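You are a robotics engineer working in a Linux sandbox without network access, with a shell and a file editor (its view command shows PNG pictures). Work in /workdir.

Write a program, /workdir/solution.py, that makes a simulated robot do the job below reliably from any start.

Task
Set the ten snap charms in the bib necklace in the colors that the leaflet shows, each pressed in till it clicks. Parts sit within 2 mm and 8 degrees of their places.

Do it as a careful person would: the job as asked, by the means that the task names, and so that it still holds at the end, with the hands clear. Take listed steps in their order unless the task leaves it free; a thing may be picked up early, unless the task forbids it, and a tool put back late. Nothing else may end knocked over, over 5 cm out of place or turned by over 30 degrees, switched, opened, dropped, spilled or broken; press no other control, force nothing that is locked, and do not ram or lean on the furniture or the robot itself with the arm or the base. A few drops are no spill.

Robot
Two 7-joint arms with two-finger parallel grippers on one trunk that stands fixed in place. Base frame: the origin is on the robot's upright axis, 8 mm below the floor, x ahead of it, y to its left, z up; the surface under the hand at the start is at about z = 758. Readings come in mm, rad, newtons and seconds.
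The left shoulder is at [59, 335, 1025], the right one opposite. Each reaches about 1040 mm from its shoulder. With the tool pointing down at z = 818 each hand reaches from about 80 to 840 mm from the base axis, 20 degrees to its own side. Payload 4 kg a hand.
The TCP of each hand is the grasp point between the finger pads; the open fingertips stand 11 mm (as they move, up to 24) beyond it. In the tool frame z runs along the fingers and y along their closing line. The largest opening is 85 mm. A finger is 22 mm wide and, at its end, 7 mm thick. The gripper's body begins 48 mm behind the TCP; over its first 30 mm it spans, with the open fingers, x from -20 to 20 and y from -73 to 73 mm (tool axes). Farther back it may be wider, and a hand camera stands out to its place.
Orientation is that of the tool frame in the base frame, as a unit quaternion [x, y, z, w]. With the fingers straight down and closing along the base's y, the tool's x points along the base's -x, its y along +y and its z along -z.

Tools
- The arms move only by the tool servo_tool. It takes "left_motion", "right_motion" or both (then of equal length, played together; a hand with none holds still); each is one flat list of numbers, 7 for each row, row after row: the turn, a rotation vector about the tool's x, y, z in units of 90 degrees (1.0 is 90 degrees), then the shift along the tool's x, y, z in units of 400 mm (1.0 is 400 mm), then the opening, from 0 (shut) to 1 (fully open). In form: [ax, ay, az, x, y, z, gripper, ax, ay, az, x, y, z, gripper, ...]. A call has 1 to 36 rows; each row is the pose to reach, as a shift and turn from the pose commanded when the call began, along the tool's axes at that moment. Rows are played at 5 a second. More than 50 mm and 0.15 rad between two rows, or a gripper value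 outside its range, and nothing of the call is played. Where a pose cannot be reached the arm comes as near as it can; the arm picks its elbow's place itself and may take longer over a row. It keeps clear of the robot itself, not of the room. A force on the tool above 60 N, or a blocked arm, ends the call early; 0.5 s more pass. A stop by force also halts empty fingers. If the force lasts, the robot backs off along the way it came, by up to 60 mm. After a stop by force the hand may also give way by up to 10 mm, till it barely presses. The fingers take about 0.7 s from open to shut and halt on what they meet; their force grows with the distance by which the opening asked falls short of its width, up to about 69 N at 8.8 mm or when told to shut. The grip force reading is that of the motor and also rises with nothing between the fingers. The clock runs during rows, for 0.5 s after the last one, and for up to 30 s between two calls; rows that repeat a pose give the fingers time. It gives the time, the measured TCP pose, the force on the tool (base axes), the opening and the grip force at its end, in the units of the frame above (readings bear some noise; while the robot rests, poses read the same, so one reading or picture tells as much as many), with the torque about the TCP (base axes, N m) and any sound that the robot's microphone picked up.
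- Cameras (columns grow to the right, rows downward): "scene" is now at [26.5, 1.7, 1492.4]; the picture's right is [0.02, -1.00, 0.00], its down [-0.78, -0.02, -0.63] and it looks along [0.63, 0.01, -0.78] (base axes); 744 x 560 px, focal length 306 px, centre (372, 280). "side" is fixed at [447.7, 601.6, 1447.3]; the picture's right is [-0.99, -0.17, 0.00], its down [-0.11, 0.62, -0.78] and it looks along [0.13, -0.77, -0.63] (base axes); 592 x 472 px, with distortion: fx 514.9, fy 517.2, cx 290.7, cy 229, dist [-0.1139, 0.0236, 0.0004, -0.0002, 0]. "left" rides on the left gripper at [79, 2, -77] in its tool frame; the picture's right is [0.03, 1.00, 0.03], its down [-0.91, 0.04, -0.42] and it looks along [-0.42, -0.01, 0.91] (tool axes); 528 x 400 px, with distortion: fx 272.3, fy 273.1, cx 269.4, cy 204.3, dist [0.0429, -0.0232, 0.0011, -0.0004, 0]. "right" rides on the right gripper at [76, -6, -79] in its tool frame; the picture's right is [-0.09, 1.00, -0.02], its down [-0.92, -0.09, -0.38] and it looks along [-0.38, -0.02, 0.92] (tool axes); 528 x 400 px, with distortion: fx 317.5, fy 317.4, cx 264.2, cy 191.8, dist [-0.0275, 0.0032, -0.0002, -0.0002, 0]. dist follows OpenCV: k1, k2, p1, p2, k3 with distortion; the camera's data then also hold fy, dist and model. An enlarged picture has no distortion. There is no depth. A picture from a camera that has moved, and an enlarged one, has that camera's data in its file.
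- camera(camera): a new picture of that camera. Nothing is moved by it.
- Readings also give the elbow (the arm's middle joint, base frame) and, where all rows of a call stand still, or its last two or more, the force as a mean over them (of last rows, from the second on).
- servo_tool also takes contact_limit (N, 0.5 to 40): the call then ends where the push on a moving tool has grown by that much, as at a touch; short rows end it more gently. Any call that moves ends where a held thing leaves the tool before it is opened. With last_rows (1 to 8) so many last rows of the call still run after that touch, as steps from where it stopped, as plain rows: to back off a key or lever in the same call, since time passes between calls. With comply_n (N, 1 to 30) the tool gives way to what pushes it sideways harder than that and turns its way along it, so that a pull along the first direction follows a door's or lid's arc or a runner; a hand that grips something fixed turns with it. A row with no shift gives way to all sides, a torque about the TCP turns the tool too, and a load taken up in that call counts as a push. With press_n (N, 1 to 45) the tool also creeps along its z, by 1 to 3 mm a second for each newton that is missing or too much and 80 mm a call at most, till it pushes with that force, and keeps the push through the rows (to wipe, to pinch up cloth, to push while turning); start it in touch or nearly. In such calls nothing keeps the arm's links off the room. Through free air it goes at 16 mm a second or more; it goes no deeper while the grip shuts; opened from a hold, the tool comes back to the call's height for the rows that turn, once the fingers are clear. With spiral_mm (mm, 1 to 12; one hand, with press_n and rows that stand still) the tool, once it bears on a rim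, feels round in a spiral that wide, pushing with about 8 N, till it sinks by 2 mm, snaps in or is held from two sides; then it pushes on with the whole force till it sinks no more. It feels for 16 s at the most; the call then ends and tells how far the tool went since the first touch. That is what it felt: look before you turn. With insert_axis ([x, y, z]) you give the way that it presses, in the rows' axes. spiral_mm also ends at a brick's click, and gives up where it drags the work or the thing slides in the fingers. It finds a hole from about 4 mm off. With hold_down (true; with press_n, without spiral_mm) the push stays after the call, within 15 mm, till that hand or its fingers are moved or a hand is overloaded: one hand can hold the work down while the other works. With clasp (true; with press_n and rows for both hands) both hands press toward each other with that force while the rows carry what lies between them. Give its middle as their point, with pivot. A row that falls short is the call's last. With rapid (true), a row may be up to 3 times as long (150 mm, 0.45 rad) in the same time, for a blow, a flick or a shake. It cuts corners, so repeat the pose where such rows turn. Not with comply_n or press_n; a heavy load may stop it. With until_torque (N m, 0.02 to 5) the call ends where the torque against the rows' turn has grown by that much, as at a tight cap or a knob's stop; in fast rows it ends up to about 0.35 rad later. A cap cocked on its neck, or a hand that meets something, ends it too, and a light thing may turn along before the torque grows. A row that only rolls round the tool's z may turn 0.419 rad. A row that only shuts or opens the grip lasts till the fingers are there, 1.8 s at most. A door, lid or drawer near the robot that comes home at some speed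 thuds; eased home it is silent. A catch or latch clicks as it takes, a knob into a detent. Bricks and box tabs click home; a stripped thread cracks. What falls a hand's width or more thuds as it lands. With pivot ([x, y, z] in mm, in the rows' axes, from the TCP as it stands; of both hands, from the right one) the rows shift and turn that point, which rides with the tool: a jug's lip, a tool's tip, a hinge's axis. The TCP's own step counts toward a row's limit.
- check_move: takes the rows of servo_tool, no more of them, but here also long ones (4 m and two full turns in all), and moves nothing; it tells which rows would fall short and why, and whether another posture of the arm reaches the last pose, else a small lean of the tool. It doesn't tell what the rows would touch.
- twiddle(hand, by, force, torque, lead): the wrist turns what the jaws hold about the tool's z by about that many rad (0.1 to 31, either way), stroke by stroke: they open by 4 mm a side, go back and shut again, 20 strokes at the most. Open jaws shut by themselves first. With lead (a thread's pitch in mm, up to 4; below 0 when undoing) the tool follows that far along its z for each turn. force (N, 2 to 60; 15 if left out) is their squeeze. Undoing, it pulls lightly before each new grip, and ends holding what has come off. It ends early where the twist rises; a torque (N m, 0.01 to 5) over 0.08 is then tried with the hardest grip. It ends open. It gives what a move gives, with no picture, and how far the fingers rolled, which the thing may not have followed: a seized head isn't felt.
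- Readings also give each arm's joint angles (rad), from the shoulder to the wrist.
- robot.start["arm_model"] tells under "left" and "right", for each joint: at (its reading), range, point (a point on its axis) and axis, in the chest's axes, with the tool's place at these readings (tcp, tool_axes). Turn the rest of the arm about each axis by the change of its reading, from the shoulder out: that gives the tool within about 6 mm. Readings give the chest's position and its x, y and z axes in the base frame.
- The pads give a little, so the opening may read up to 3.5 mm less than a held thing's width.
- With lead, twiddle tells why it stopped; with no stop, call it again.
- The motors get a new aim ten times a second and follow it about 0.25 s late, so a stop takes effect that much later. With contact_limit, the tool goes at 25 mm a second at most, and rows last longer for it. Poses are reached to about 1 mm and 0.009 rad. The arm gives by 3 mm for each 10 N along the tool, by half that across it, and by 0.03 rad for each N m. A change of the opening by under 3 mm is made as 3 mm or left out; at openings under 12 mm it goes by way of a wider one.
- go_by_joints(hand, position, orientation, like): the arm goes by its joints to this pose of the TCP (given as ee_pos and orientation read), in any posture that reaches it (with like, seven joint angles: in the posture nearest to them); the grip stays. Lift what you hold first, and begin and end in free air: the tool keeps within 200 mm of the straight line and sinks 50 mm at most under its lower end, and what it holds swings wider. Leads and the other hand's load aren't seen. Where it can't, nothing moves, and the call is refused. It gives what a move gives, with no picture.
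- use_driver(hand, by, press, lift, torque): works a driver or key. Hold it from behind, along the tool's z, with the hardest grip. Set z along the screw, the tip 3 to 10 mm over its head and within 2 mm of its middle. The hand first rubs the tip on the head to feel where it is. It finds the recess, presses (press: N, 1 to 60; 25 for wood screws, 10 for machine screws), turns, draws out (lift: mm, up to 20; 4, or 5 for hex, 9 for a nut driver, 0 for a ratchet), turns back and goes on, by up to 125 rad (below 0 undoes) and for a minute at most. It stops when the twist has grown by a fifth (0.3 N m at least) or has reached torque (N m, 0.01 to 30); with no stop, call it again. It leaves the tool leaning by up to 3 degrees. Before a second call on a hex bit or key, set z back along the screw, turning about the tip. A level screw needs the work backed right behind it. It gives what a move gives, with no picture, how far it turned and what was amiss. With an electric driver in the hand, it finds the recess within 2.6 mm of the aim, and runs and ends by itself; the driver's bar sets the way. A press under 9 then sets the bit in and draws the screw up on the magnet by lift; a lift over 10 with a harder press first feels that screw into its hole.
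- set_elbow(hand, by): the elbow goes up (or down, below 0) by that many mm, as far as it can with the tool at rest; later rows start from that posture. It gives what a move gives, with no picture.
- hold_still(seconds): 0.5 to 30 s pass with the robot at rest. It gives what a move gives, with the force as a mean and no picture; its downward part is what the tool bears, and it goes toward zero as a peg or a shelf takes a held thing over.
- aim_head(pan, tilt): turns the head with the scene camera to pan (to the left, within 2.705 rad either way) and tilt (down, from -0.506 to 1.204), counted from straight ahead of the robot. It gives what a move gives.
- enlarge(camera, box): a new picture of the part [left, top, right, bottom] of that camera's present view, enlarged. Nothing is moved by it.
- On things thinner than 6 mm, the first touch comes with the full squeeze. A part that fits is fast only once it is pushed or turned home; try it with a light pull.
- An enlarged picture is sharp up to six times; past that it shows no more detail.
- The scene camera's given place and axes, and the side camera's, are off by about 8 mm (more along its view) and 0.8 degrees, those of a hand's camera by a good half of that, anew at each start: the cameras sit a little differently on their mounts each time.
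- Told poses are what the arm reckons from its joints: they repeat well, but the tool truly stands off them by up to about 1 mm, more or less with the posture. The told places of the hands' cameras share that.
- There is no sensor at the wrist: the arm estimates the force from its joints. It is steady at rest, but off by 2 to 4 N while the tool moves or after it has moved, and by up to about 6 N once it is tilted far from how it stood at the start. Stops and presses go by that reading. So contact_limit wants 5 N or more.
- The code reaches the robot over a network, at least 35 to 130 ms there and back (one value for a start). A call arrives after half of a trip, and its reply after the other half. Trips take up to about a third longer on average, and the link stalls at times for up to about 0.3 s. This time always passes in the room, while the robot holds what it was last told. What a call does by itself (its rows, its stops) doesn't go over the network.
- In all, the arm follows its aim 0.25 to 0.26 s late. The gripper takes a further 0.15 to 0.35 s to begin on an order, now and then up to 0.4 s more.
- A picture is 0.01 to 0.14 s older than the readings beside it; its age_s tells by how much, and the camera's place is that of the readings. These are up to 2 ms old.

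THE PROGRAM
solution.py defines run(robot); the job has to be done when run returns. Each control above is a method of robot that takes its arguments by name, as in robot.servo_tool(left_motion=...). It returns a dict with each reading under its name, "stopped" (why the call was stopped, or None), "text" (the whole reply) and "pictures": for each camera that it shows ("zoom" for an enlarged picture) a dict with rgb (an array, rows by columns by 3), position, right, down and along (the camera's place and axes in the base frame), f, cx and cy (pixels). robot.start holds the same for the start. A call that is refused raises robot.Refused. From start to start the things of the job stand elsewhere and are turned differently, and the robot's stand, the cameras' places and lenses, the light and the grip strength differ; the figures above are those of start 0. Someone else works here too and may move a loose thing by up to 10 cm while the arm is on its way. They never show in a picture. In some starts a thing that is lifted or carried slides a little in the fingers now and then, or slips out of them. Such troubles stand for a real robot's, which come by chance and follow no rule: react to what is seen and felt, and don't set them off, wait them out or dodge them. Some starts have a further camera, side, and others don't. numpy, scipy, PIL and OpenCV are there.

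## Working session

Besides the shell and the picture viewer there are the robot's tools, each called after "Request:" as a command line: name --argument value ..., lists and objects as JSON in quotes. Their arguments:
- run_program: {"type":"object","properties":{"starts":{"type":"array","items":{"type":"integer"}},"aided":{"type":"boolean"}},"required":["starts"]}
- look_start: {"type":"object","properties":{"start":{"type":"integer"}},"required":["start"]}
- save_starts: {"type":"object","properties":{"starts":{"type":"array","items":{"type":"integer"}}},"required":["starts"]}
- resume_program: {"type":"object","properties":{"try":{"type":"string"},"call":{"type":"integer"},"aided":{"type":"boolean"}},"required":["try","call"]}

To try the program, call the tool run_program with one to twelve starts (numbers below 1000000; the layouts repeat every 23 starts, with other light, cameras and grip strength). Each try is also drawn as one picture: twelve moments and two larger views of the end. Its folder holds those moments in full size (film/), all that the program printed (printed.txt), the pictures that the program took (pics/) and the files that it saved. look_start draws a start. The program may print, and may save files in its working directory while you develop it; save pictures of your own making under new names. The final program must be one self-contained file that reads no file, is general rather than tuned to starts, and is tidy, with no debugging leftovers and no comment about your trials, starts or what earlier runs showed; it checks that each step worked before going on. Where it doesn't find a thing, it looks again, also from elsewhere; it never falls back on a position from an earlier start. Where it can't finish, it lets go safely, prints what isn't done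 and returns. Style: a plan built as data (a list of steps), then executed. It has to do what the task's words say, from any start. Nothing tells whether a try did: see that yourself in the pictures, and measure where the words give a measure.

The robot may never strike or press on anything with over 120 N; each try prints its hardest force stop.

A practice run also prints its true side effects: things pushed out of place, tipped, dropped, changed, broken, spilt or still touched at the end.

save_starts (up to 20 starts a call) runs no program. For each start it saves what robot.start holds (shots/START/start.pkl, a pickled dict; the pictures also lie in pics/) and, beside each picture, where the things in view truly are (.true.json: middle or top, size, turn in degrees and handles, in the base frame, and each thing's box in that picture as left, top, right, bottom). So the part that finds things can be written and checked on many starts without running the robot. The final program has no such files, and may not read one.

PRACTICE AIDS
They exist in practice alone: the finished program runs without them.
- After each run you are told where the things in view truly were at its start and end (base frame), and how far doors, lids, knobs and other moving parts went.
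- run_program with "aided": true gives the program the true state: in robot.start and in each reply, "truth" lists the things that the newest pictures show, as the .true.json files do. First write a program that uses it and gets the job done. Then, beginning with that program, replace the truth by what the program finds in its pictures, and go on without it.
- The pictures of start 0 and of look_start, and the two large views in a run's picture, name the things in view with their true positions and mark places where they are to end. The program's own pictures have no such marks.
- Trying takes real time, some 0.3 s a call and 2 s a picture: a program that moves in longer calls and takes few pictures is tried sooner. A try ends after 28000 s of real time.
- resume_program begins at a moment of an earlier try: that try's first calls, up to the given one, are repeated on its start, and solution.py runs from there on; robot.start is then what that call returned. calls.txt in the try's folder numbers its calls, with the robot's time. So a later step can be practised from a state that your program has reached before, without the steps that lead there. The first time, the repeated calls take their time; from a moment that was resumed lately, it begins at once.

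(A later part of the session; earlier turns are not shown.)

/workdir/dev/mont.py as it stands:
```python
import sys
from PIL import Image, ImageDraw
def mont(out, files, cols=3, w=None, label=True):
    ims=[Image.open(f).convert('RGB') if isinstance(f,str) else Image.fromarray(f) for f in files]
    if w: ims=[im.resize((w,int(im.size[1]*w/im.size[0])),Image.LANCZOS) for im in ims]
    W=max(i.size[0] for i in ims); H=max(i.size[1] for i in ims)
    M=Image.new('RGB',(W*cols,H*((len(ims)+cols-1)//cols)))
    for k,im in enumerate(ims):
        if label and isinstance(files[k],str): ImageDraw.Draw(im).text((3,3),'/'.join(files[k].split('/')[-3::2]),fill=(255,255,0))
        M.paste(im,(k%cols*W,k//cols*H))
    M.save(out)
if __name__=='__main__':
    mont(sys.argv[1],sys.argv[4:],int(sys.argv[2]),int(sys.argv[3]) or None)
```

```bash
cd /workdir; ls; ls parts dev; wc parts/*; cat parts/a_core.py
```

```text
dev
parts
pics
runs
shots
solution.py
start0
view
dev:
_built.py
base.py
cal.pkl
col1.py
col2.py
collect1.py
data.py
ed.py
mont.py
summ.py
summ2.py
t1.py
t2.py
t_board.py
t_fit.py
t_prof.py
t_spot.py
util.py

parts:
a_core.py
b_things.py
c_vision.py
d_charms.py
  210  1032  9512 parts/a_core.py
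   80   354  2896 parts/b_things.py
  250  1540 12360 parts/c_vision.py
  198  1410 11429 parts/d_charms.py
  738  4336 36197 total
import itertools
import math
from dataclasses import dataclass

import cv2
import numpy as np
from scipy.ndimage import gaussian_filter
from scipy.optimize import least_squares, linear_sum_assignment
from scipy.spatial.transform import Rotation

UP = np.array([0.0, 0.0, 1.0])


# ---------------------------------------------------------------- geometry

def unit(v):
    return v / np.maximum(np.linalg.norm(v, axis=-1, keepdims=True), 1e-9)


def norm(v):
    return np.linalg.norm(v, axis=-1)


def turn(axis, degrees):
    return Rotation.from_euler(axis, degrees, degrees=True).as_matrix()


def heading(v):
    return math.degrees(math.atan2(v[1], v[0]))


def angle_between(a, b):
    return np.degrees(np.arccos(np.clip(np.sum(unit(a) * unit(b), -1), -1, 1)))


def circle(count):
    angles = np.arange(count) * 2 * math.pi / count
    return np.stack([np.cos(angles), np.sin(angles)], -1)


def leaning(yaw, lean, roll=0.0):
    """Tool axes: fingers down, tipped toward `yaw` by `lean`, camera uppermost before the roll."""
    return turn('z', yaw) @ turn('y', -lean) @ np.diag([1.0, -1.0, -1.0]) @ turn('z', roll)


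class Setback(Exception):
    """A step did not work out; it may be tried again after a new look."""


# ---------------------------------------------------------------- cameras

class Picture:
    """A picture with its camera's pose, corrected by `fix` (shift and turn in the camera's axes)."""

    def __init__(self, data, fix, gains=1.0):
        self.raw = np.asarray(data['rgb'])
        self.rgb = (self.raw * gains).astype(np.float32)
        self.size = np.array(self.raw.shape[1::-1])
        self.f = data['f']
        self.middle = np.array([data['cx'], data['cy']]) - 0.5
        self.told = np.array(data['position']), np.array([data['right'], data['down'], data['along']]).T
        self.correct(fix)

    def correct(self, fix):
        place, axes = self.told
        self.place = place + axes @ fix[:3]
        self.axes = axes @ Rotation.from_rotvec(fix[3:]).as_matrix()

    def pixel(self, points):
        local = (points - self.place) @ self.axes
        return self.middle + self.f * local[..., :2] / np.maximum(local[..., 2:], 1.0)

    def per_mm(self, point):
        depth = (point - self.place) @ self.axes[:, 2]
        return float(self.f / depth * math.sqrt(norm(point - self.place) / depth))

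    def ray(self, pixels):
        flat = (pixels - self.middle) / self.f
        return unit(flat @ self.axes[:, :2].T + self.axes[:, 2])

    def on_level(self, pixels, z):
        ray = self.ray(pixels)
        return self.place + ray * (z - self.place[2]) / np.minimum(ray[..., 2:], -0.05)

    def shows(self, pixels, margin=0):
        return np.all((pixels >= margin) & (pixels <= self.size - 1 - margin), -1)

    def sample(self, points, layer=None):
        """The picture's values at a 2-d array of points, and which of them are in view."""
        pixels = self.pixel(points).astype(np.float32)
        layer = self.rgb if layer is None else layer
        return cv2.remap(layer, pixels, None, cv2.INTER_LINEAR, borderMode=cv2.BORDER_REPLICATE), self.shows(pixels)


class Camera:
    """Takes enlarged pictures of given places. `pose` tells where the camera now is."""

    def __init__(self, robot, name, pose):
        self.robot, self.name, self.pose = robot, name, pose
        self.lens = robot.start['pictures'][name]
        self.fix = np.zeros(6)
        self.gains = np.ones(3)

    def frame(self):
        place, axes = self.pose()
        return Picture(dict(self.lens, position=place, right=axes[:, 0], down=axes[:, 1], along=axes[:, 2]), self.fix)

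    def shoot(self, points, margin):
        """A picture that holds the points and `margin` mm around them, as far as the view allows."""
        frame = self.frame()
        points = np.atleast_2d(points)
        pixels = frame.pixel(points)
        pad = margin * frame.f / np.maximum((points - frame.place) @ frame.axes[:, 2:], 1.0)
        low, high = (pixels - pad).min(0), (pixels + pad).max(0)
        size = np.floor(frame.size * np.clip(((high - low) / frame.size).max(), 1 / 6, 1))
        corner = np.clip(np.round((low + high - size) / 2), 0, frame.size - size)
        reply = self.robot.enlarge(camera=self.name, box=[int(v) for v in (*corner, *(corner + size))])
        return Picture(reply['pictures']['zoom'], self.fix, self.gains)


# ---------------------------------------------------------------- arms

class Kinematics:
    """The arm's model, for many poses at once."""

    EASY = np.array([0.0, 0.6, 0.0, 1.4, 0.0, 0.8, 0.0])

    def __init__(self, start, side):
        model = start['arm_model'][side]
        origin, chest = np.array(start['chest position']), np.array(start['chest axes'])
        self.at = np.array(model['at'])
        self.low, self.high = np.array(model['range']).T
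        self.points = origin + np.vstack([model['point'], model['tcp']]) @ chest
        self.axes = unit(np.array(model['axis']) @ chest)
        self.tool = Rotation.from_matrix((np.array(model['tool_axes']) @ chest).T).as_matrix()

    def forward(self, joints):
        turned = np.tile(np.eye(3), (len(joints), 1, 1))
        points, axes = [np.tile(self.points[0], (len(joints), 1))], []
        for k, axis in enumerate(self.axes):
            axes.append(turned @ axis)
            turned = turned @ Rotation.from_rotvec(np.outer(joints[:, k] - self.at[k], axis)).as_matrix()
            points.append(points[-1] + turned @ (self.points[k + 1] - self.points[k]))
        return points[-1], turned @ self.tool, np.stack(points[:-1], 1), np.stack(axes, 1)

    def solve(self, places, turns, rounds=40):
        """Joint angles, well inside their ranges, for these poses; and which poses they do reach."""
        joints = np.tile(self.EASY, (len(places), 1))
        middle, half = (self.low + self.high) / 2, (self.high - self.low) / 2
        for k in range(rounds):
            place, turned, points, axes = self.forward(joints)
            miss = np.hstack([(places - place) / 300,
                              Rotation.from_matrix(turns @ turned.transpose(0, 2, 1)).as_rotvec()])
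            effect = np.concatenate([np.cross(axes, place[:, None] - points) / 300, axes], 2)
            jacobian = effect.transpose(0, 2, 1)
            inverse = effect @ np.linalg.inv(jacobian @ effect + 0.003 * np.eye(6))
            relax = -0.3 * ((joints - middle) / half) ** 3 * (k < rounds - 10)
            step = relax + (inverse @ (miss[..., None] - jacobian @ relax[..., None]))[..., 0]
            step *= 0.4 / np.maximum(np.abs(step).max(1, keepdims=True), 0.4)
            joints = np.clip(joints + step, self.low + 0.2, self.high - 0.2)
        return joints, norm(miss) < 0.003


class Arm:
    def __init__(self, robot, side):
        self.robot, self.side = robot, side
        self.model = Kinematics(robot.start, side)
        self.shoulder = self.model.points[1]
        self.clicks = 0
        self.read(robot.start)
        self.opening = min(self.width, 85.0)
        place, axes = Picture(robot.start['pictures'][side], np.zeros(6)).told
        self.eye, eye_axes = (place - self.place) @ self.axes, self.axes.T @ axes
        self.camera = Camera(robot, side, lambda: (self.place + self.axes @ self.eye, self.axes @ eye_axes))
        outward = np.sign(self.shoulder[1])
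        self.rest = self.shoulder + [290.0, 90.0 * outward, 30.0], leaning(17 * outward, 10)

    def read(self, reply):
        self.place = np.array(reply[self.side + '_ee_pos'])
        self.axes = Rotation.from_quat(reply[self.side + '_orientation']).as_matrix()
        self.width = reply[self.side + '_grip_width']
        self.force = np.array(reply.get(self.side + '_mean force', reply[self.side + '_ft_force']))
        self.joints = np.array(reply[self.side + '_joint angles'])
        self.stopped = reply.get('stopped')
        self.clicks += any(word in str(reply.get('heard')) for word in ('snap', 'click'))

    def bearing(self, point):
        return heading(point - self.shoulder)

    def move(self, place=None, axes=None, opening=None, step=45.0, wait=1, **options):
        """Goes straight toward the pose, reckoned from where the tool is. Tells why it stopped, if it did."""
        self.opening = self.opening if opening is None else opening
        shift = np.zeros(3) if place is None else (place - self.place) @ self.axes
        spin = np.zeros(3) if axes is None else Rotation.from_matrix(self.axes.T @ axes).as_rotvec()
        count = min(36 - wait, max(1, math.ceil(norm(shift) / step), math.ceil(norm(spin) / 0.14)))
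        shares = [k / count for k in range(1, count + 1)] + [1.0] * wait
        rows = [float(v) for share in shares
                for v in (*(share * spin / (math.pi / 2)), *(share * shift / 400), self.opening / 85)]
        self.read(self.robot.servo_tool(**{self.side + '_motion': rows}, **options))
        return self.stopped

    def is_at(self, place, axes, within):
        twist = Rotation.from_matrix(self.axes.T @ axes).magnitude()
        return norm(place - self.place) < within and twist < max(0.015, within / 100)

    def swing(self, place, axes):
        """Goes to a pose in free air by the joints, into an easy posture."""
        joints, _ = self.model.solve(place[None], axes[None])
        self.read(self.robot.go_by_joints(hand=self.side, position=place.tolist(), like=joints[0].tolist(),
                                          orientation=Rotation.from_matrix(axes).as_quat().tolist()))
```

```bash
cd /workdir; cat parts/b_things.py; cat parts/c_vision.py
```

```text
# ---------------------------------------------------------------- the things of the job
# Sizes in mm, for a set of scale 1; the real scale is measured on the necklace.

ROWS = (4, 3, 2, 1)
LATTICE = 33.2 * np.array([[k - (count - 1) / 2, (count - 3) * math.sqrt(0.75), 0.0]
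                           for count in ROWS for k in range(count)])
BOARD_HALF, BOARD_MIDDLE, BOARD_HEIGHT = np.array([91.8, 99.5]), np.array([0.0, 16.0]), 25.9
PLATE_HEIGHT, RING_HEIGHT, RING_RADIUS = 12.3, 18.0, 8.5

# Heights on a charm count from the middle of its cylindrical side, toward the dome.
CHARM_RADIUS, CHARM_HALF, STUD_LENGTH, STUD_RADIUS = 9.0, 5.75, 3.7, 2.7
CAP_PROFILE = np.array([[8.6, -2.25], [8.6, 2.4], [7.0, 4.35], [5.0, 5.2], [0.0, 5.7]])
CAP_MIDDLE = 1.1


def box_distance(local, half):
    beyond = np.abs(local[..., :2]) - half
    return norm(np.maximum(beyond, 0)) + np.minimum(beyond.max(-1), 0)


def prism_distance(beside, above):
    return np.hypot(np.maximum(beside, 0), np.maximum(above, 0)) + np.minimum(np.maximum(beside, above), 0)


@dataclass
class Board:
    """The necklace on its board; `centre` is the top of the middle socket, +y points to the chain."""
    centre: np.ndarray
    yaw: float
    scale: float

    @property
    def sockets(self):
        return self.centre + self.scale * LATTICE @ turn('z', self.yaw).T

    @property
    def holes(self):
        """Where the sockets appear to be in pictures: just under their chamfers."""
        return self.sockets - 1.4 * UP

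    @property
    def desk(self):
        return self.centre[2] - BOARD_HEIGHT * self.scale

    def beside(self, points):
        local = ((points - self.centre) @ turn('z', self.yaw))[..., :2]
        return box_distance(local - self.scale * BOARD_MIDDLE, self.scale * BOARD_HALF)

    def distance(self, points):
        return prism_distance(self.beside(points), points[..., 2] - self.centre[2])


@dataclass
class Holder:
    """The white plate with two rows of five rings; `centre` lies on the plate's top."""
    centre: np.ndarray
    yaw: float
    half: np.ndarray

    def beside(self, points):
        return box_distance((points - self.centre) @ turn('z', self.yaw), self.half)

    def distance(self, points):
        local = (points - self.centre) @ turn('z', self.yaw)
        pitch = 0.4 * self.half[0]
        along = local[..., 0] - pitch * np.clip(np.round(local[..., 0] / pitch), -2, 2)
        ring = np.hypot(along, np.abs(local[..., 1]) - self.half[1] / 2) - RING_RADIUS
        return np.minimum(prism_distance(box_distance(local, self.half), local[..., 2]),
                          prism_distance(ring, local[..., 2] - (RING_HEIGHT - PLATE_HEIGHT)))


@dataclass
class Charm:
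    """`axis` points from the stud to the dome; `trust` tells how well the pictures support it."""
    colour: str
    centre: np.ndarray
    axis: np.ndarray
    trust: float = 1.0


# ---------------------------------------------------------------- colours

COLOURS = {'yellow': (0.19, 0.24), 'teal': (-0.26, 0.035), 'blue': (-0.21, -0.21), 'purple': (0.0, -0.23),
           'pink': (0.14, -0.065), 'red': (0.40, -0.02)}
# A charm's side is lit by the desk and takes on its hue: there, pink can hardly be told from red.
FAMILIES = {('yellow',): [COLOURS['yellow']],
            ('teal',): [COLOURS['teal'], (-0.16, 0.05)],
            ('blue',): [COLOURS['blue'], (-0.13, -0.17)],
            ('purple',): [COLOURS['purple'], (0.11, -0.21)],
            ('pink', 'red'): [COLOURS['pink'], (0.27, -0.05), COLOURS['red']],
            ('wood',): [(0.3, 0.17), (0.42, 0.13), (0.18, 0.09)],
            ('grey',): [(0.005, 0.01)]}
FELT = np.array([0.985, 0.995, 1.02])


def blur(layer, sigma):
    return cv2.GaussianBlur(np.asarray(layer, np.float32), (0, 0), sigma)


def ramp(value, start, end):
    return np.clip((value - start) / (end - start), 0, 1).astype(np.float32)


def morph(mask, operation, width):
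    kernel = cv2.getStructuringElement(cv2.MORPH_ELLIPSE, (int(width) | 1,) * 2)
    return cv2.morphologyEx(mask.astype(np.uint8), operation, kernel)


def shades(rgb):
    """Two measures of tint that don't depend on brightness, and the logarithm of the brightness."""
    red, green, blue = np.moveaxis(np.asarray(rgb, np.float32) + 2, -1, 0)
    total = red + green + blue
    return np.stack([(red - (green + blue) / 2) / total, 0.866 * (green - blue) / total, np.log(total)], -1)


def tint_misfit(shade, tints):
    """Squared distance from the nearest of the tints; paler or deeper counts for less than another hue."""
    misfits = []
    for x, y in tints:
        depth = math.hypot(x, y)
        deeper = (shade[..., 0] * x + shade[..., 1] * y) / depth - depth
        aside = (shade[..., 1] * x - shade[..., 0] * y) / depth
        misfits.append((deeper / (0.025 + 0.17 * depth)) ** 2 + (aside / (0.025 + 0.04 * depth)) ** 2)
    return np.min(misfits, axis=0)


def family_of(colour):
    return next(family for family in FAMILIES if colour in family)


def family_shares(shade):
    misfits = np.array([tint_misfit(shade, tints) for tints in FAMILIES.values()])
    odds = np.exp((misfits.min(0) - misfits) / 2)
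    return {family: share for family, share in zip(FAMILIES, odds / odds.sum(0)) if family[0] in COLOURS}


def name_colour(shade, among=COLOURS):
    return min(among, key=lambda colour: tint_misfit(shade, [COLOURS[colour]]))


def unlike_desk(shade, wood, reach, keep_out=None):
    """By how many of its own spreads each pixel differs from the desk within about `reach` pixels."""
    small = np.ascontiguousarray(shade[2::4, 2::4])
    likely = norm(small[..., :2] - wood) < 0.4 * norm(wood)
    bare = likely = likely if keep_out is None else likely & ~keep_out[2::4, 2::4]
    if bare.mean() < 0.1:
        return norm(shade[..., :2] - wood) / 0.02
    for _ in range(4):
        usual = ((blur(small * bare[..., None], reach / 4) + 0.02 * small[bare].mean(0))
                 / (blur(bare, reach / 4)[..., None] + 0.02))
        spread = np.cov((small - usual)[bare].T) + np.diag([0.006, 0.006, 0.15]) ** 2
        whiten = np.linalg.cholesky(np.linalg.inv(spread)).astype(np.float32)
        bare = likely & (norm((small - usual) @ whiten) < 2.5)
    return norm((shade - cv2.resize(usual, shade.shape[1::-1])) @ whiten)


def grid(centre, half, step):
    """Points on the level of `centre`: columns run along x, rows along y."""
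    x, y = np.meshgrid(*(np.arange(-(h // step), h // step + 1) * step for h in np.broadcast_to(half, 2)))
    return centre + np.stack([x, y, 0 * x], -1)


def typical(picture, points, chosen):
    values, seen = picture.sample(points, blur(picture.rgb, 1.5))
    return np.median(values[seen & chosen], axis=0)


def white_balance(picture, board):
    """Gains that give the board's felt its own, nearly neutral grey."""
    points = grid(board.centre, 130, 3)
    from_sockets = norm(points[..., None, :] - board.sockets).min(-1)
    felt = typical(picture, points, (board.beside(points) < -12) & (from_sockets > 22)) / FELT
    return felt.mean() / felt


def desk_tint(pictures, centre, half):
    samples = [picture.sample(grid(centre, half, 5)) for picture in pictures]
    tints = shades(np.concatenate([values[seen] for values, seen in samples]))[:, :2]
    return np.median(tints[norm(tints) >= min(0.12, norm(tints).max())], axis=0)


# ---------------------------------------------------------------- fitting outlines

class Evidence:
    """A layer that is +1 on a thing and -1 beside it; sums it inside many outlines at once."""

    def __init__(self, layer):
        self.sums = (np.cumsum(layer, axis=1) - layer / 2).astype(np.float32)

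    def inside(self, outlines):
        ahead = np.roll(outlines, -1, axis=1)
        middle, rise = ((outlines + ahead) / 2).astype(np.float32), (ahead - outlines)[..., 1]
        sense = np.sign(np.sum(middle[..., 0] * rise, 1))
        return sense * np.sum(rise * cv2.remap(self.sums, middle, None, cv2.INTER_LINEAR,
                                               borderMode=cv2.BORDER_REPLICATE), 1)


def climb(score, starts, steps, rounds):
    """Hill-climbs from each start; gives the ends and their scores, best first."""
    now = np.array(starts, float)
    moves = np.vstack([np.zeros(len(steps)), np.diag(steps), -np.diag(steps)])
    size, every = np.ones(len(now)), np.arange(len(now))
    for _ in range(rounds):
        tries = now[:, None] + size[:, None, None] * moves
        values = score(tries.reshape(-1, len(steps))).reshape(len(now), -1)
        gains = np.maximum(values - values[:, :1], 0)
        blend = now + size[:, None] * (gains / np.maximum(gains.max(1, keepdims=True), 1e-12)) @ moves
        tries, values = np.concatenate([tries, blend[:, None]], 1), np.column_stack([values, score(blend)])
        best = values.argmax(1)
        now, size = tries[every, best], np.where(best == 0, size / 2, size)
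    order = np.argsort(-values.max(1))
    return now[order], values.max(1)[order]


# ---------------------------------------------------------------- the board and the holder

def find_board(picture, centre, half, scale):
    """The grey rectangle with the necklace's figure on it, to about a centimetre; None if there is none."""
    points = grid(centre, half, 3)
    rgb, seen = picture.sample(points, blur(picture.rgb, 0.7))
    grey = np.clip(rgb.mean(-1), 0, 255)
    felt = (seen & (norm(shades(rgb)[..., :2]) < 0.14) & (grey < 0.75 * np.percentile(grey, 99))
            & (grey < 1.25 * morph(grey, cv2.MORPH_OPEN, 9))).astype(np.float32)
    patch = grid(np.zeros(3), 180, 3) / scale
    edge = box_distance(patch[..., :2] - BOARD_MIDDLE, BOARD_HALF)
    chain = np.where(patch[..., 1] > 35, np.abs(norm((patch[..., :2] - [0, 53]) / [63, 53]) - 1) * 58, 99)
    metal = np.minimum(norm(patch[..., None, :] - LATTICE).min(-1) - 12, chain - 4)
    parts = ((edge < -4) & (metal > 5), 1.0), (metal < 0, -0.5), ((edge > 8) & (edge < 25), -0.5)
    figure = sum(weight * part / part.sum() for part, weight in parts).astype(np.float32)
    best, found = 0.35, None
    for yaw in range(0, 360, 3):
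        spin = cv2.getRotationMatrix2D((len(figure) // 2,) * 2, -yaw, 1)
        match = cv2.filter2D(felt, -1, cv2.warpAffine(figure, spin, figure.shape), borderType=cv2.BORDER_CONSTANT)
        _, value, _, (column, row) = cv2.minMaxLoc(match)
        if value > best:
            best, found = value, Board(points[row, column], float(yaw), scale)
    return found


def spot_sockets(picture, board, half=110):
    """Middles of the empty sockets in view (bright discs with a dark hole), on the board's level."""
    step = 0.4
    points = grid(board.holes.mean(0), half, step)
    grey, seen = picture.sample(points, np.log(blur(picture.rgb.min(-1), 0.6) + 25))
    radius = norm(grid(np.zeros(3), 12.8 * board.scale, step)) / board.scale
    disc = np.interp(radius, [2.4, 4.0, 10.0, 11.4], [-1.0, 1.0, 1.0, -0.2]).astype(np.float32)
    match = np.nan_to_num(cv2.matchTemplate(grey, disc, cv2.TM_CCOEFF_NORMED, mask=np.float32(radius < 12.8)),
                          posinf=0, neginf=0)
    match = np.pad(match, len(disc) // 2) * morph(seen, cv2.MORPH_ERODE, len(disc) - 4)
    peaks = (match > 0.55) & (match == cv2.dilate(match, np.ones(disc.shape, np.uint8)))
    found = []
    for row, column in np.argwhere(peaks):
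        lines = match[row, column - 1:column + 2], match[row - 1:row + 2, column]
        shift = [(after - before) / (2 * (2 * top - before - after) + 1e-9) for before, top, after in lines]
        if min(line.min() for line in lines) > 0:
            found.append(points[row, column] + step * np.append(shift, 0))
    return np.reshape(found, (-1, 3))


def name_sockets(spots, board, empty, within):
    """{socket number: spot} for the shift of the board, up to `within`, that explains most spots."""
    gaps = spots[:, None] - board.holes[empty]
    named = {}
    for shift in sorted(gaps[norm(gaps) < within], key=norm):
        pairs = {empty[k]: spots[i] for i, k in np.argwhere(norm(gaps - shift) < 12)}
        if len(pairs) > len(named):
            named = pairs
    return named


def settle_board(board, named):
    """The board, shifted and turned onto the named sockets."""
    def moved(x):
        return Board(board.centre + [x[0], x[1], 0], board.yaw + x[2], board.scale)

    def misses(x):
        return np.append((moved(x).holes[list(named)] - list(named.values())).ravel(), 0.05 * x[2])

    return moved(least_squares(misses, np.zeros(3), loss='soft_l1', f_scale=0.4).x)


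def calibrate(sightings, board, doubt, board_known):
    """From (picture, points or socket numbers, pixels): the camera's error on its mount, and the board.

    `doubt` is the likely size of that error. Each picture's place may also be off by a little of its own.
    """
    def placed(x):
        return board if board_known else Board(board.centre + x[6:9], board.yaw + x[9], board.scale + x[10] / 100)

    def misses(x):
        holes, rows = placed(x).holes, []
        for (picture, numbers, pixels), own in zip(sightings, x[11:].reshape(-1, 3)):
            picture.correct(x[:6] * doubt)
            points = holes[numbers] + 0.4 * own
            rows.append((picture.on_level(pixels, points[0, 2]) - points)[:, :2].ravel() / 0.15)
        return np.concatenate(rows + [x[:6], x[6:11] / 100, x[11:]])

    fit = least_squares(misses, np.zeros(11 + 3 * len(sightings)))
    fit = least_squares(misses, fit.x, loss='soft_l1', f_scale=2)
    return fit.x[:6] * doubt, placed(fit.x), float(np.sqrt(np.mean(fit.fun ** 2)))


def find_holder(picture, centre, half, board):
    """The white plate that the charms came on; None if there is none."""
    shade = shades(blur(picture.rgb, 0.7))
    felt = shades(typical(picture, grid(board.centre, 130, 5), board.beside(grid(board.centre, 130, 5)) < 0))
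    white = ramp(norm(shade[..., :2]), 0.16, 0.06) * (shade[..., 2] > felt[2])
    points = grid(np.append(centre[:2], board.desk + PLATE_HEIGHT), half, 1)
    top, seen = picture.sample(points, white)
    plate = np.minimum(top, picture.sample(points - PLATE_HEIGHT * UP, white)[0]) * seen * (board.beside(points) > 0)
    evidence = Evidence(2 * plate - 0.8)
    corners = np.array([[1, 1], [-1, 1], [-1, -1], [1, -1], [1, 1]])
    rim = np.concatenate([np.linspace(a, b, 40, endpoint=False) for a, b in zip(corners, corners[1:])])

    def score(x):
        flat = (rim[:, 0] * x[:, 3:4] + 1j * rim[:, 1] * x[:, 4:5]) * np.exp(1j * np.radians(x[:, 2:3]))
        return evidence.inside(x[:, None, :2] + np.stack([flat.real, flat.imag], -1))

    solid = morph(morph(plate > 0.5, cv2.MORPH_CLOSE, 9), cv2.MORPH_OPEN, 9)
    best, found = 0.5, None
    for outline in cv2.findContours(solid, cv2.RETR_EXTERNAL, cv2.CHAIN_APPROX_SIMPLE)[0]:
        middle, sides, yaw = cv2.minAreaRect(outline)
        if 150 < max(sides) < 270 and 60 < min(sides) < 140:
            start = [*middle, yaw + 90 * (sides[1] > sides[0]), max(sides) / 2, min(sides) / 2]
            (x,), (value,) = climb(score, [start], [2, 2, 2, 2, 2], 40)
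            if value / (4 * x[3] * x[4]) > best and 1.7 < x[3] / x[4] < 3.1:
                best, found = value / (4 * x[3] * x[4]), Holder(points[0, 0] + [x[0], x[1], 0], x[2], x[3:])
    return found
```

```bash
cd /workdir; cat parts/d_charms.py; cat dev/collect1.py; cat dev/data.py dev/ed.py
```

```text
# ---------------------------------------------------------------- the charms

def colour_layers(picture, wood, pixels_per_mm, keep_out=None):
    """For each family of colours, how surely each pixel belongs to it and isn't desk."""
    shade = shades(blur(picture.rgb, max(0.7, 0.2 * pixels_per_mm)))
    foreign = ramp(unlike_desk(shade, wood, 30 * pixels_per_mm, keep_out), 2.5, 5)
    return {family: share * foreign for family, share in family_shares(shade).items()}, shade


def cap_outlines(picture, middles, axes, scale):
    """Outlines, in pixels, of the coloured caps with these middles and axes."""
    view = unit(picture.place - middles)
    facing = np.sum(view * axes, -1, keepdims=True)
    front = unit(view - facing * axes + 1e-6 * picture.axes[:, 0])
    cos, sin = np.cos(np.linspace(-1, 1, 25) * math.pi / 2), np.sin(np.linspace(-1, 1, 25) * math.pi / 2)
    foot = np.column_stack([cos, sin, np.ones_like(cos)]) * CAP_PROFILE[0, [0, 0, 1]]
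    outward = np.stack([-facing * cos, 0 * facing - sin], -1)
    normal = np.stack([norm(outward), cos * np.sqrt(np.maximum(1 - facing ** 2, 0))], -1)
    rings = CAP_PROFILE[1:][(normal @ CAP_PROFILE[1:].T).argmax(-1)]
    dome = np.concatenate([unit(outward) * rings[..., :1], rings[..., 1:]], -1)
    local = np.concatenate([np.broadcast_to(foot, dome.shape), dome], 1) - CAP_MIDDLE * UP
    corners = picture.pixel(middles[:, None] + scale * local @ np.stack([front, np.cross(axes, front), axes], 1))
    edges = np.roll(corners, -1, 1) - corners
    return np.stack([corners + edges * k / 3 for k in range(3)], 2).reshape(len(middles), -1, 2)


class Sight:
    """A close picture of a charm, as evidence of where its coloured cap is."""

    def __init__(self, picture, near, colour, wood, scale):
        self.picture, self.scale = picture, scale
        self.per_mm = picture.per_mm(near)
        pixels = np.moveaxis(np.indices(picture.raw.shape[:2])[::-1], 0, -1)
        layers, self.shade = colour_layers(picture, wood, self.per_mm,
                                           keep_out=norm(pixels - picture.pixel(near)) < 16 * self.per_mm)
        self.believe(layers[family_of(colour)])

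    def believe(self, layer):
        self.layer = layer
        self.evidence = Evidence((2 * layer - 1) / self.per_mm ** 2)

    def score(self, middles, axes):
        return self.evidence.inside(cap_outlines(self.picture, middles, axes, self.scale))

    def shifted(self, middles, shifts):
        return middles + shifts @ self.picture.axes[:, :2].T

    def depth_inside(self, middle, axis):
        """For each pixel, how many mm it lies inside the cap's outline (below 0: outside)."""
        mask = np.zeros(self.layer.shape, np.uint8)
        outline = cap_outlines(self.picture, middle[None], axis[None], self.scale)
        cv2.fillPoly(mask, np.round(outline).astype(np.int32), 1)
        inner, outer = (np.minimum(cv2.distanceTransform(part, cv2.DIST_L2, 3), 999) for part in (mask, 1 - mask))
        return (inner - outer) / self.per_mm

    def learn(self, middle, axis):
        """Tells cap from surroundings anew, by the shades that each has in this very picture."""
        depth = self.depth_inside(middle, axis)
        cap, around = (depth > 0.3) & (blur(self.layer, self.per_mm) > 0.25), (depth < -0.7) & (depth > -6)
        if cap.sum() < 15 * self.per_mm ** 2 or not around.any():
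            return
        cells = (100, 100, 12)
        index = np.clip((self.shade - [-0.6, -0.6, 3.5]) / [0.015, 0.012, 0.3], 0, np.array(cells) - 1).astype(int)
        index = np.ravel_multi_index(np.moveaxis(index, -1, 0), cells)
        counts = [np.bincount(index[part], minlength=math.prod(cells)).reshape(cells) / part.sum()
                  for part in (cap, around)]
        on, off = (gaussian_filter(count, 0.8) + gaussian_filter(count, (3, 3, 1.5)) for count in counts)
        self.believe((on / (on + off + 1e-6)).astype(np.float32).ravel()[index])

    def agreement(self, middle, axis):
        """The overlap of outline and colour, and their union, in square mm."""
        depth = self.depth_inside(middle, axis)
        union = (depth > 0).sum() + self.layer[(depth <= 0) & (depth > -4)].sum()
        return np.array([self.layer[depth > 0].sum(), union]) / self.per_mm ** 2


def fit_charm(sights, near, colour, scale):
    """The charm near the given place that best explains all the sights, each of which may be off by a little."""
    def own_middles(x):
        return [sight.shifted(x[..., :3], x[..., 6 + 2 * k:8 + 2 * k]) for k, sight in enumerate(sights)]

    def score(x):
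        x = np.pad(x, ((0, 0), (0, 6 + 2 * len(sights) - x.shape[1])))
        return (sum(sight.score(middles, unit(x[:, 3:6])) for sight, middles in zip(sights, own_middles(x)))
                - 6 * np.sum(x[:, 6:] ** 2, 1))

    places = np.concatenate([grid(near + rise * UP, 16, 2) for rise in range(-14, 16, 2)])
    votes = sum(np.sqrt(sight.picture.sample(places, blur(sight.layer, 4 * sight.per_mm))[0]) for sight in sights)
    middle = places.reshape(-1, 3)[(votes - norm(places - near) / 100).argmax()]
    axes = [UP, -UP] + [turn('z', yaw) @ turn('y', tilt) @ UP for tilt in (31, 80, 125) for yaw in range(0, 360, 40)]
    poses, _ = climb(score, [np.append(middle, axis) for axis in axes], [1.5] * 3 + [0.15] * 3, 12)
    poses = np.pad(np.vstack([poses[:5], np.append(poses[0, :3], UP)]), ((0, 0), (0, 2 * len(sights))))
    for learning in (True, False):
        poses[:, 3:6] = unit(poses[:, 3:6])
        poses, _ = climb(score, poses, [0.5] * 3 + [0.1] * 3 + [0.5] * 2 * len(sights), 22)
        middles, axis = own_middles(poses[0]), unit(poses[0, 3:6])
        for sight, middle in zip(sights, middles if learning else []):
            sight.learn(middle, axis)
    overlap, union = sum(sight.agreement(middle, axis) for sight, middle in zip(sights, middles))
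    for steady in (UP, -UP):
        axis = steady if angle_between(axis, steady) < 14 else axis
    centre = np.mean(middles, axis=0) - scale * CAP_MIDDLE * axis
    if axis[2] > -0.3:
        lit = grid(centre + scale * (CAP_MIDDLE * axis + 6 * UP), 2, 0.5)
        shade = np.median([sight.picture.sample(lit, sight.shade)[0] for sight in sights], axis=(0, 1, 2))
        colour = name_colour(shade, family_of(colour))
    return Charm(colour, centre, axis, overlap / max(union, 1))


def patches(mask, smallest):
    """The pixels (column, row) of each connected patch."""
    count, labels, stats, _ = cv2.connectedComponentsWithStats(mask.astype(np.uint8))
    for k in range(1, count):
        left, top, width, height, area = stats[k]
        if area >= smallest:
            yield np.argwhere(labels[top:top + height, left:left + width] == k)[:, ::-1] + [left, top]


def spot_charms(picture, wood, board, holder):
    """Whatever may be a charm in a picture of the desk, roughly placed. Touching ones are taken apart."""
    scale = board.scale
    rise = scale * (STUD_LENGTH + CHARM_HALF)
    rough = picture.per_mm(picture.on_level(picture.size / 2, board.desk))
    layers, shade = colour_layers(picture, wood, rough)
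    metal = blur(norm(shade[..., :2]) < 0.1, 3 * rough)
    supports = [(board, board.centre[2] - 4 * scale)] + ([(holder, holder.centre[2] + 1)] if holder else [])

    def place(pixel):
        for thing, level in supports:
            if thing.beside(picture.on_level(pixel, level + rise)) < 1:
                return picture.on_level(pixel, level + rise)
        return picture.on_level(pixel, board.desk + rise)

    found = []
    for family, layer in layers.items():
        for patch in patches(morph(layer > 0.5, cv2.MORPH_OPEN, max(3, 2 * rough)), 15 * rough ** 2):
            per_mm = scale * picture.per_mm(place(patch.mean(0)))
            count = max(1, round(len(patch) / per_mm ** 2 / 225))
            if count > 3 or not picture.shows(patch, 2).all():
                continue
            lengthwise = patch @ np.linalg.eigh(np.cov(patch.T))[1][:, 1]
            for pixels in np.array_split(patch[np.argsort(lengthwise)], count):
                middle, area = pixels.mean(0), len(pixels) / per_mm ** 2
                width, length = 4 * np.sqrt(np.linalg.eigvalsh(np.cov(pixels.T))) / per_mm
                tint = np.median(shade[pixels[:, 1], pixels[:, 0]], axis=0)
                rim = picture.on_level(middle, board.desk + 5 * scale)
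                under = rim + scale * (7 * unit((rim - picture.place) * [1, 1, 0]) + 6.5 * UP)
                flipped = area < 120 and picture.sample(under[None, None], metal)[0].item() > 0.5
                doubt = ((length - 18.5) / 4) ** 2 + ((1 - area / (math.pi / 4 * width * length)) / 0.3) ** 2
                doubt += (1 if flipped else (max(200 - area, 0) / 70) ** 2) + tint_misfit(tint, FAMILIES[family]) / 4
                centre = under - scale * CHARM_HALF * UP if flipped else place(middle)
                found.append(Charm(name_colour(tint * (0.6 if flipped else 1), family), centre,
                                   -UP if flipped else UP, math.exp(-doubt / 2) / count ** 0.5))
    return sorted(found, key=lambda charm: -charm.trust)


# ---------------------------------------------------------------- the leaflet

def dots_on_dark(picture, across):
    """Which pixels have a charm's colour inside a dark grey panel; `across` is a dot's largest size."""
    rgb = blur(picture.rgb, across / 25)
    shade = shades(rgb)
    dark = (norm(shade[..., :2]) < 0.1) & (rgb.mean(-1) < 0.5 * np.percentile(rgb.mean(-1), 98))
    panel = morph(morph(dark, cv2.MORPH_CLOSE, 2 * across), cv2.MORPH_ERODE, across / 2)
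    return [share * panel for share in family_shares(shade).values()], shade


def panel_places(picture):
    """Pixels where dots of all the colours stand together on a dark ground, the likeliest first."""
    across = picture.f / 50
    together = np.min([blur(layer, 1.2 * across) for layer in dots_on_dark(picture, across)[0]], axis=0)
    peaks = (together > 0.002) & (together == cv2.dilate(together, np.ones((int(4 * across),) * 2, np.uint8)))
    return sorted(np.argwhere(peaks)[:, ::-1], key=lambda pixel: -together[pixel[1], pixel[0]])


def read_panel(picture):
    """The colours, in the order of LATTICE, of a printed triangle of ten dots; None if none is in view."""
    across = picture.f / 50
    layers, shade = dots_on_dark(picture, across)
    dots = [patch for layer in layers
            for patch in patches(morph(layer > 0.5, cv2.MORPH_OPEN, across / 5), (across / 4) ** 2)
            if len(patch) < across ** 2]
    if len(dots) < len(LATTICE):
        return None
    middles = np.array([dot.mean(0) for dot in dots])
    weights = (LATTICE + UP) @ np.linalg.inv((LATTICE + UP)[[0, ROWS[0] - 1, -1]])
    for centre in sorted(middles, key=lambda middle: norm(middle - picture.size / 2)):
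        group = np.argsort(norm(middles - centre))[:len(LATTICE)]
        corners = max(itertools.combinations(middles[group], 3), key=lambda three: cv2.contourArea(np.float32(three)))
        *top, apex = sorted(corners, key=lambda corner: corner[1])
        top.sort(key=lambda corner: corner[0])
        gaps = norm((weights @ [*top, apex])[:, None] - middles[group])
        nodes, chosen = linear_sum_assignment(gaps)
        if gaps[nodes, chosen].max() < 0.08 * norm(top[1] - top[0]):
            return [name_colour(np.median(shade[dots[k][:, 1], dots[k][:, 0]], axis=0)) for k in group[chosen]]
    return None

import pickle, json
def run(robot):
    arms = {s: Arm(robot, s) for s in ('left', 'right')}
    log = []
    truth = {}
    real = robot.enlarge
    class Spy:
        start = robot.start
        def enlarge(self, **kw):
            r = real(**kw)
            for t in r.get('truth', []):
                truth[(t['name'], tuple(t['centre']))] = t
            Spy.last = r
            return r
    def rec(tag, pic, **kw):
        d = dict(Spy.last['pictures']['zoom']); d['rgb'] = cv2.imencode('.png', np.asarray(d['rgb']))[1]
        log.append(dict(tag=tag, pic=d, truth=Spy.last.get('truth'), **kw))
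    for t in robot.start['truth']: truth[(t['name'], tuple(t['centre']))] = t
    try:
        for a in arms.values():
            a.camera.robot = Spy()
            a.swing(*a.rest)
            print(a.side, a.shoulder, a.place, a.joints, a.stopped)
        sc = Picture(robot.start['pictures']['scene'], np.zeros(6))
        head = Camera(Spy(), 'scene', lambda: sc.told)
        rec('wide', head.shoot([[400, -520, 750], [400, 520, 750], [980, -650, 800], [980, 520, 800]], 0))
        for x in (520, 790):
            for y in (-380, -20, 320):
                rec('tile', head.shoot([x, y, 760], 165))
        board = np.array([t for t in truth.values() if t['name'] == 'necklace board'][0]['centre'], float)
        rec('board', head.shoot(board, 150))
        hs = [t for t in truth.values() if t['name'] == 'charm holder']
        holder = np.array(hs[0]['centre'], float) if hs else board + [20, 220, 0]
        rec('holder', head.shoot(holder, 190))
        rec('leaflet', head.shoot(board + [170, -130, 50], 160))
        charms = [t for t in truth.values() if t['name'] == 'snap charm']
        a = arms['left' if (board[1] + holder[1]) / 2 > -30 else 'right']
        print('swing', a.place, a.joints)
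        def view(target, R, off, d):
            u = R @ np.array([-math.sin(math.radians(off)), 0, math.cos(math.radians(off))])
            return target - d * u - R @ a.eye
        def go(p, R):
            q, ok = a.model.solve(p[None], R[None])
            a.move(p, R, wait=2)
            print(np.round(p), ok, 'err %.1f' % norm(a.place - p), np.round(q[0], 1), np.round(a.joints, 1), a.stopped)
        top = board + [0, 0, 13]
        yaw = a.bearing(top)
        far = norm((top - a.shoulder)[:2])
        base = float(np.clip((far - 600) / 8, 5, 30))
        for dy, L, roll, off, d in [(0, base + 15, 0, 22, 280), (0, base, -95, 15, 230), (0, base + 25, 0, 8, 230), (0, 30, 0, 28, 175), (0, base, 95, 15, 230), (0, base + 5, 0, 25, 230)]:
            R = leaning(yaw + dy, L, roll)
            go(view(top, R, off, d), R)
            rec('calib', a.camera.shoot(top, 90), place=a.place, axes=a.axes, side=a.side)
        a.move(opening=26, wait=4)
        rec('pads', a.camera.shoot(a.place + a.axes @ [0, 0, 15], 30), place=a.place, axes=a.axes, width=a.width)
        a.move(opening=85, wait=1)
        for roll in (-100, 0, 100):
            for k, t in enumerate(charms):
                c = np.array(t['centre'], float)
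                far = norm((c - a.shoulder)[:2])
                if roll:
                    R = leaning(a.bearing(c), float(np.clip((far - 400) / 10, 15, 35)), roll)
                    p = view(c, R, 43, 260)
                else:
                    R = leaning(a.bearing(c), 35)
                    p = view(c, R, 30, 180)
                if k == 0:
                    a.move(a.place + [0, 0, 50]); go(p + [0, 0, 50], R)
                go(p, R)
                rec('charm', a.camera.shoot(c, 32), place=a.place, axes=a.axes, k=k, roll=roll, t=t)
        a.move(a.place + [-50, 0, 80])
    finally:
        pickle.dump(dict(log=log, truth=list(truth.values())), open('data.pkl', 'wb'))
        print('\n' * 3000)
import pickle, glob, sys, os, importlib.util, numpy as np, cv2
sys.path.insert(0,'/workdir/dev')
from mont import mont
def build(parts):
    src=''.join(open(f).read() for f in sorted(glob.glob('/workdir/parts/*.py')) if os.path.basename(f)[0] in parts)
    open('/workdir/dev/_built.py','w').write(src)
    import _built
    return _built
def load(run):
    f=run if isinstance(run,str) else sorted(glob.glob(f'/workdir/runs/*_start{run}/data.pkl'))[0]
    d=pickle.load(open(f,'rb'))
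    for e in d['log']: e['pic']['rgb']=cv2.imdecode(e['pic']['rgb'],1)
    return d
def starts(): return sorted({int(f.split('start')[1].split('/')[0]) for f in glob.glob('/workdir/runs/*/data.pkl')})
def u8(x): return np.clip(x,0,255).astype(np.uint8)
def label(im,t,col=(255,255,0),y=14,s=.5):
    im=np.ascontiguousarray(u8(im)); cv2.putText(im,str(t),(2,y),0,s,(0,0,0),3); cv2.putText(im,str(t),(2,y),0,s,col,1); return im
def sub(f,*pairs):
    f=f if f.startswith('/') else '/workdir/'+f
    s=open(f).read()
    for a,b in pairs:
        assert a in s,('NOT FOUND',a)
        s=s.replace(a,b)
    open(f,'w').write(s)
def between(f,a,b,new):
    f=f if f.startswith('/') else '/workdir/'+f
    s=open(f).read(); i=s.index(a); j=s.index(b,i+1) if b else len(s)
    open(f,'w').write(s[:i]+new+s[j:])
```

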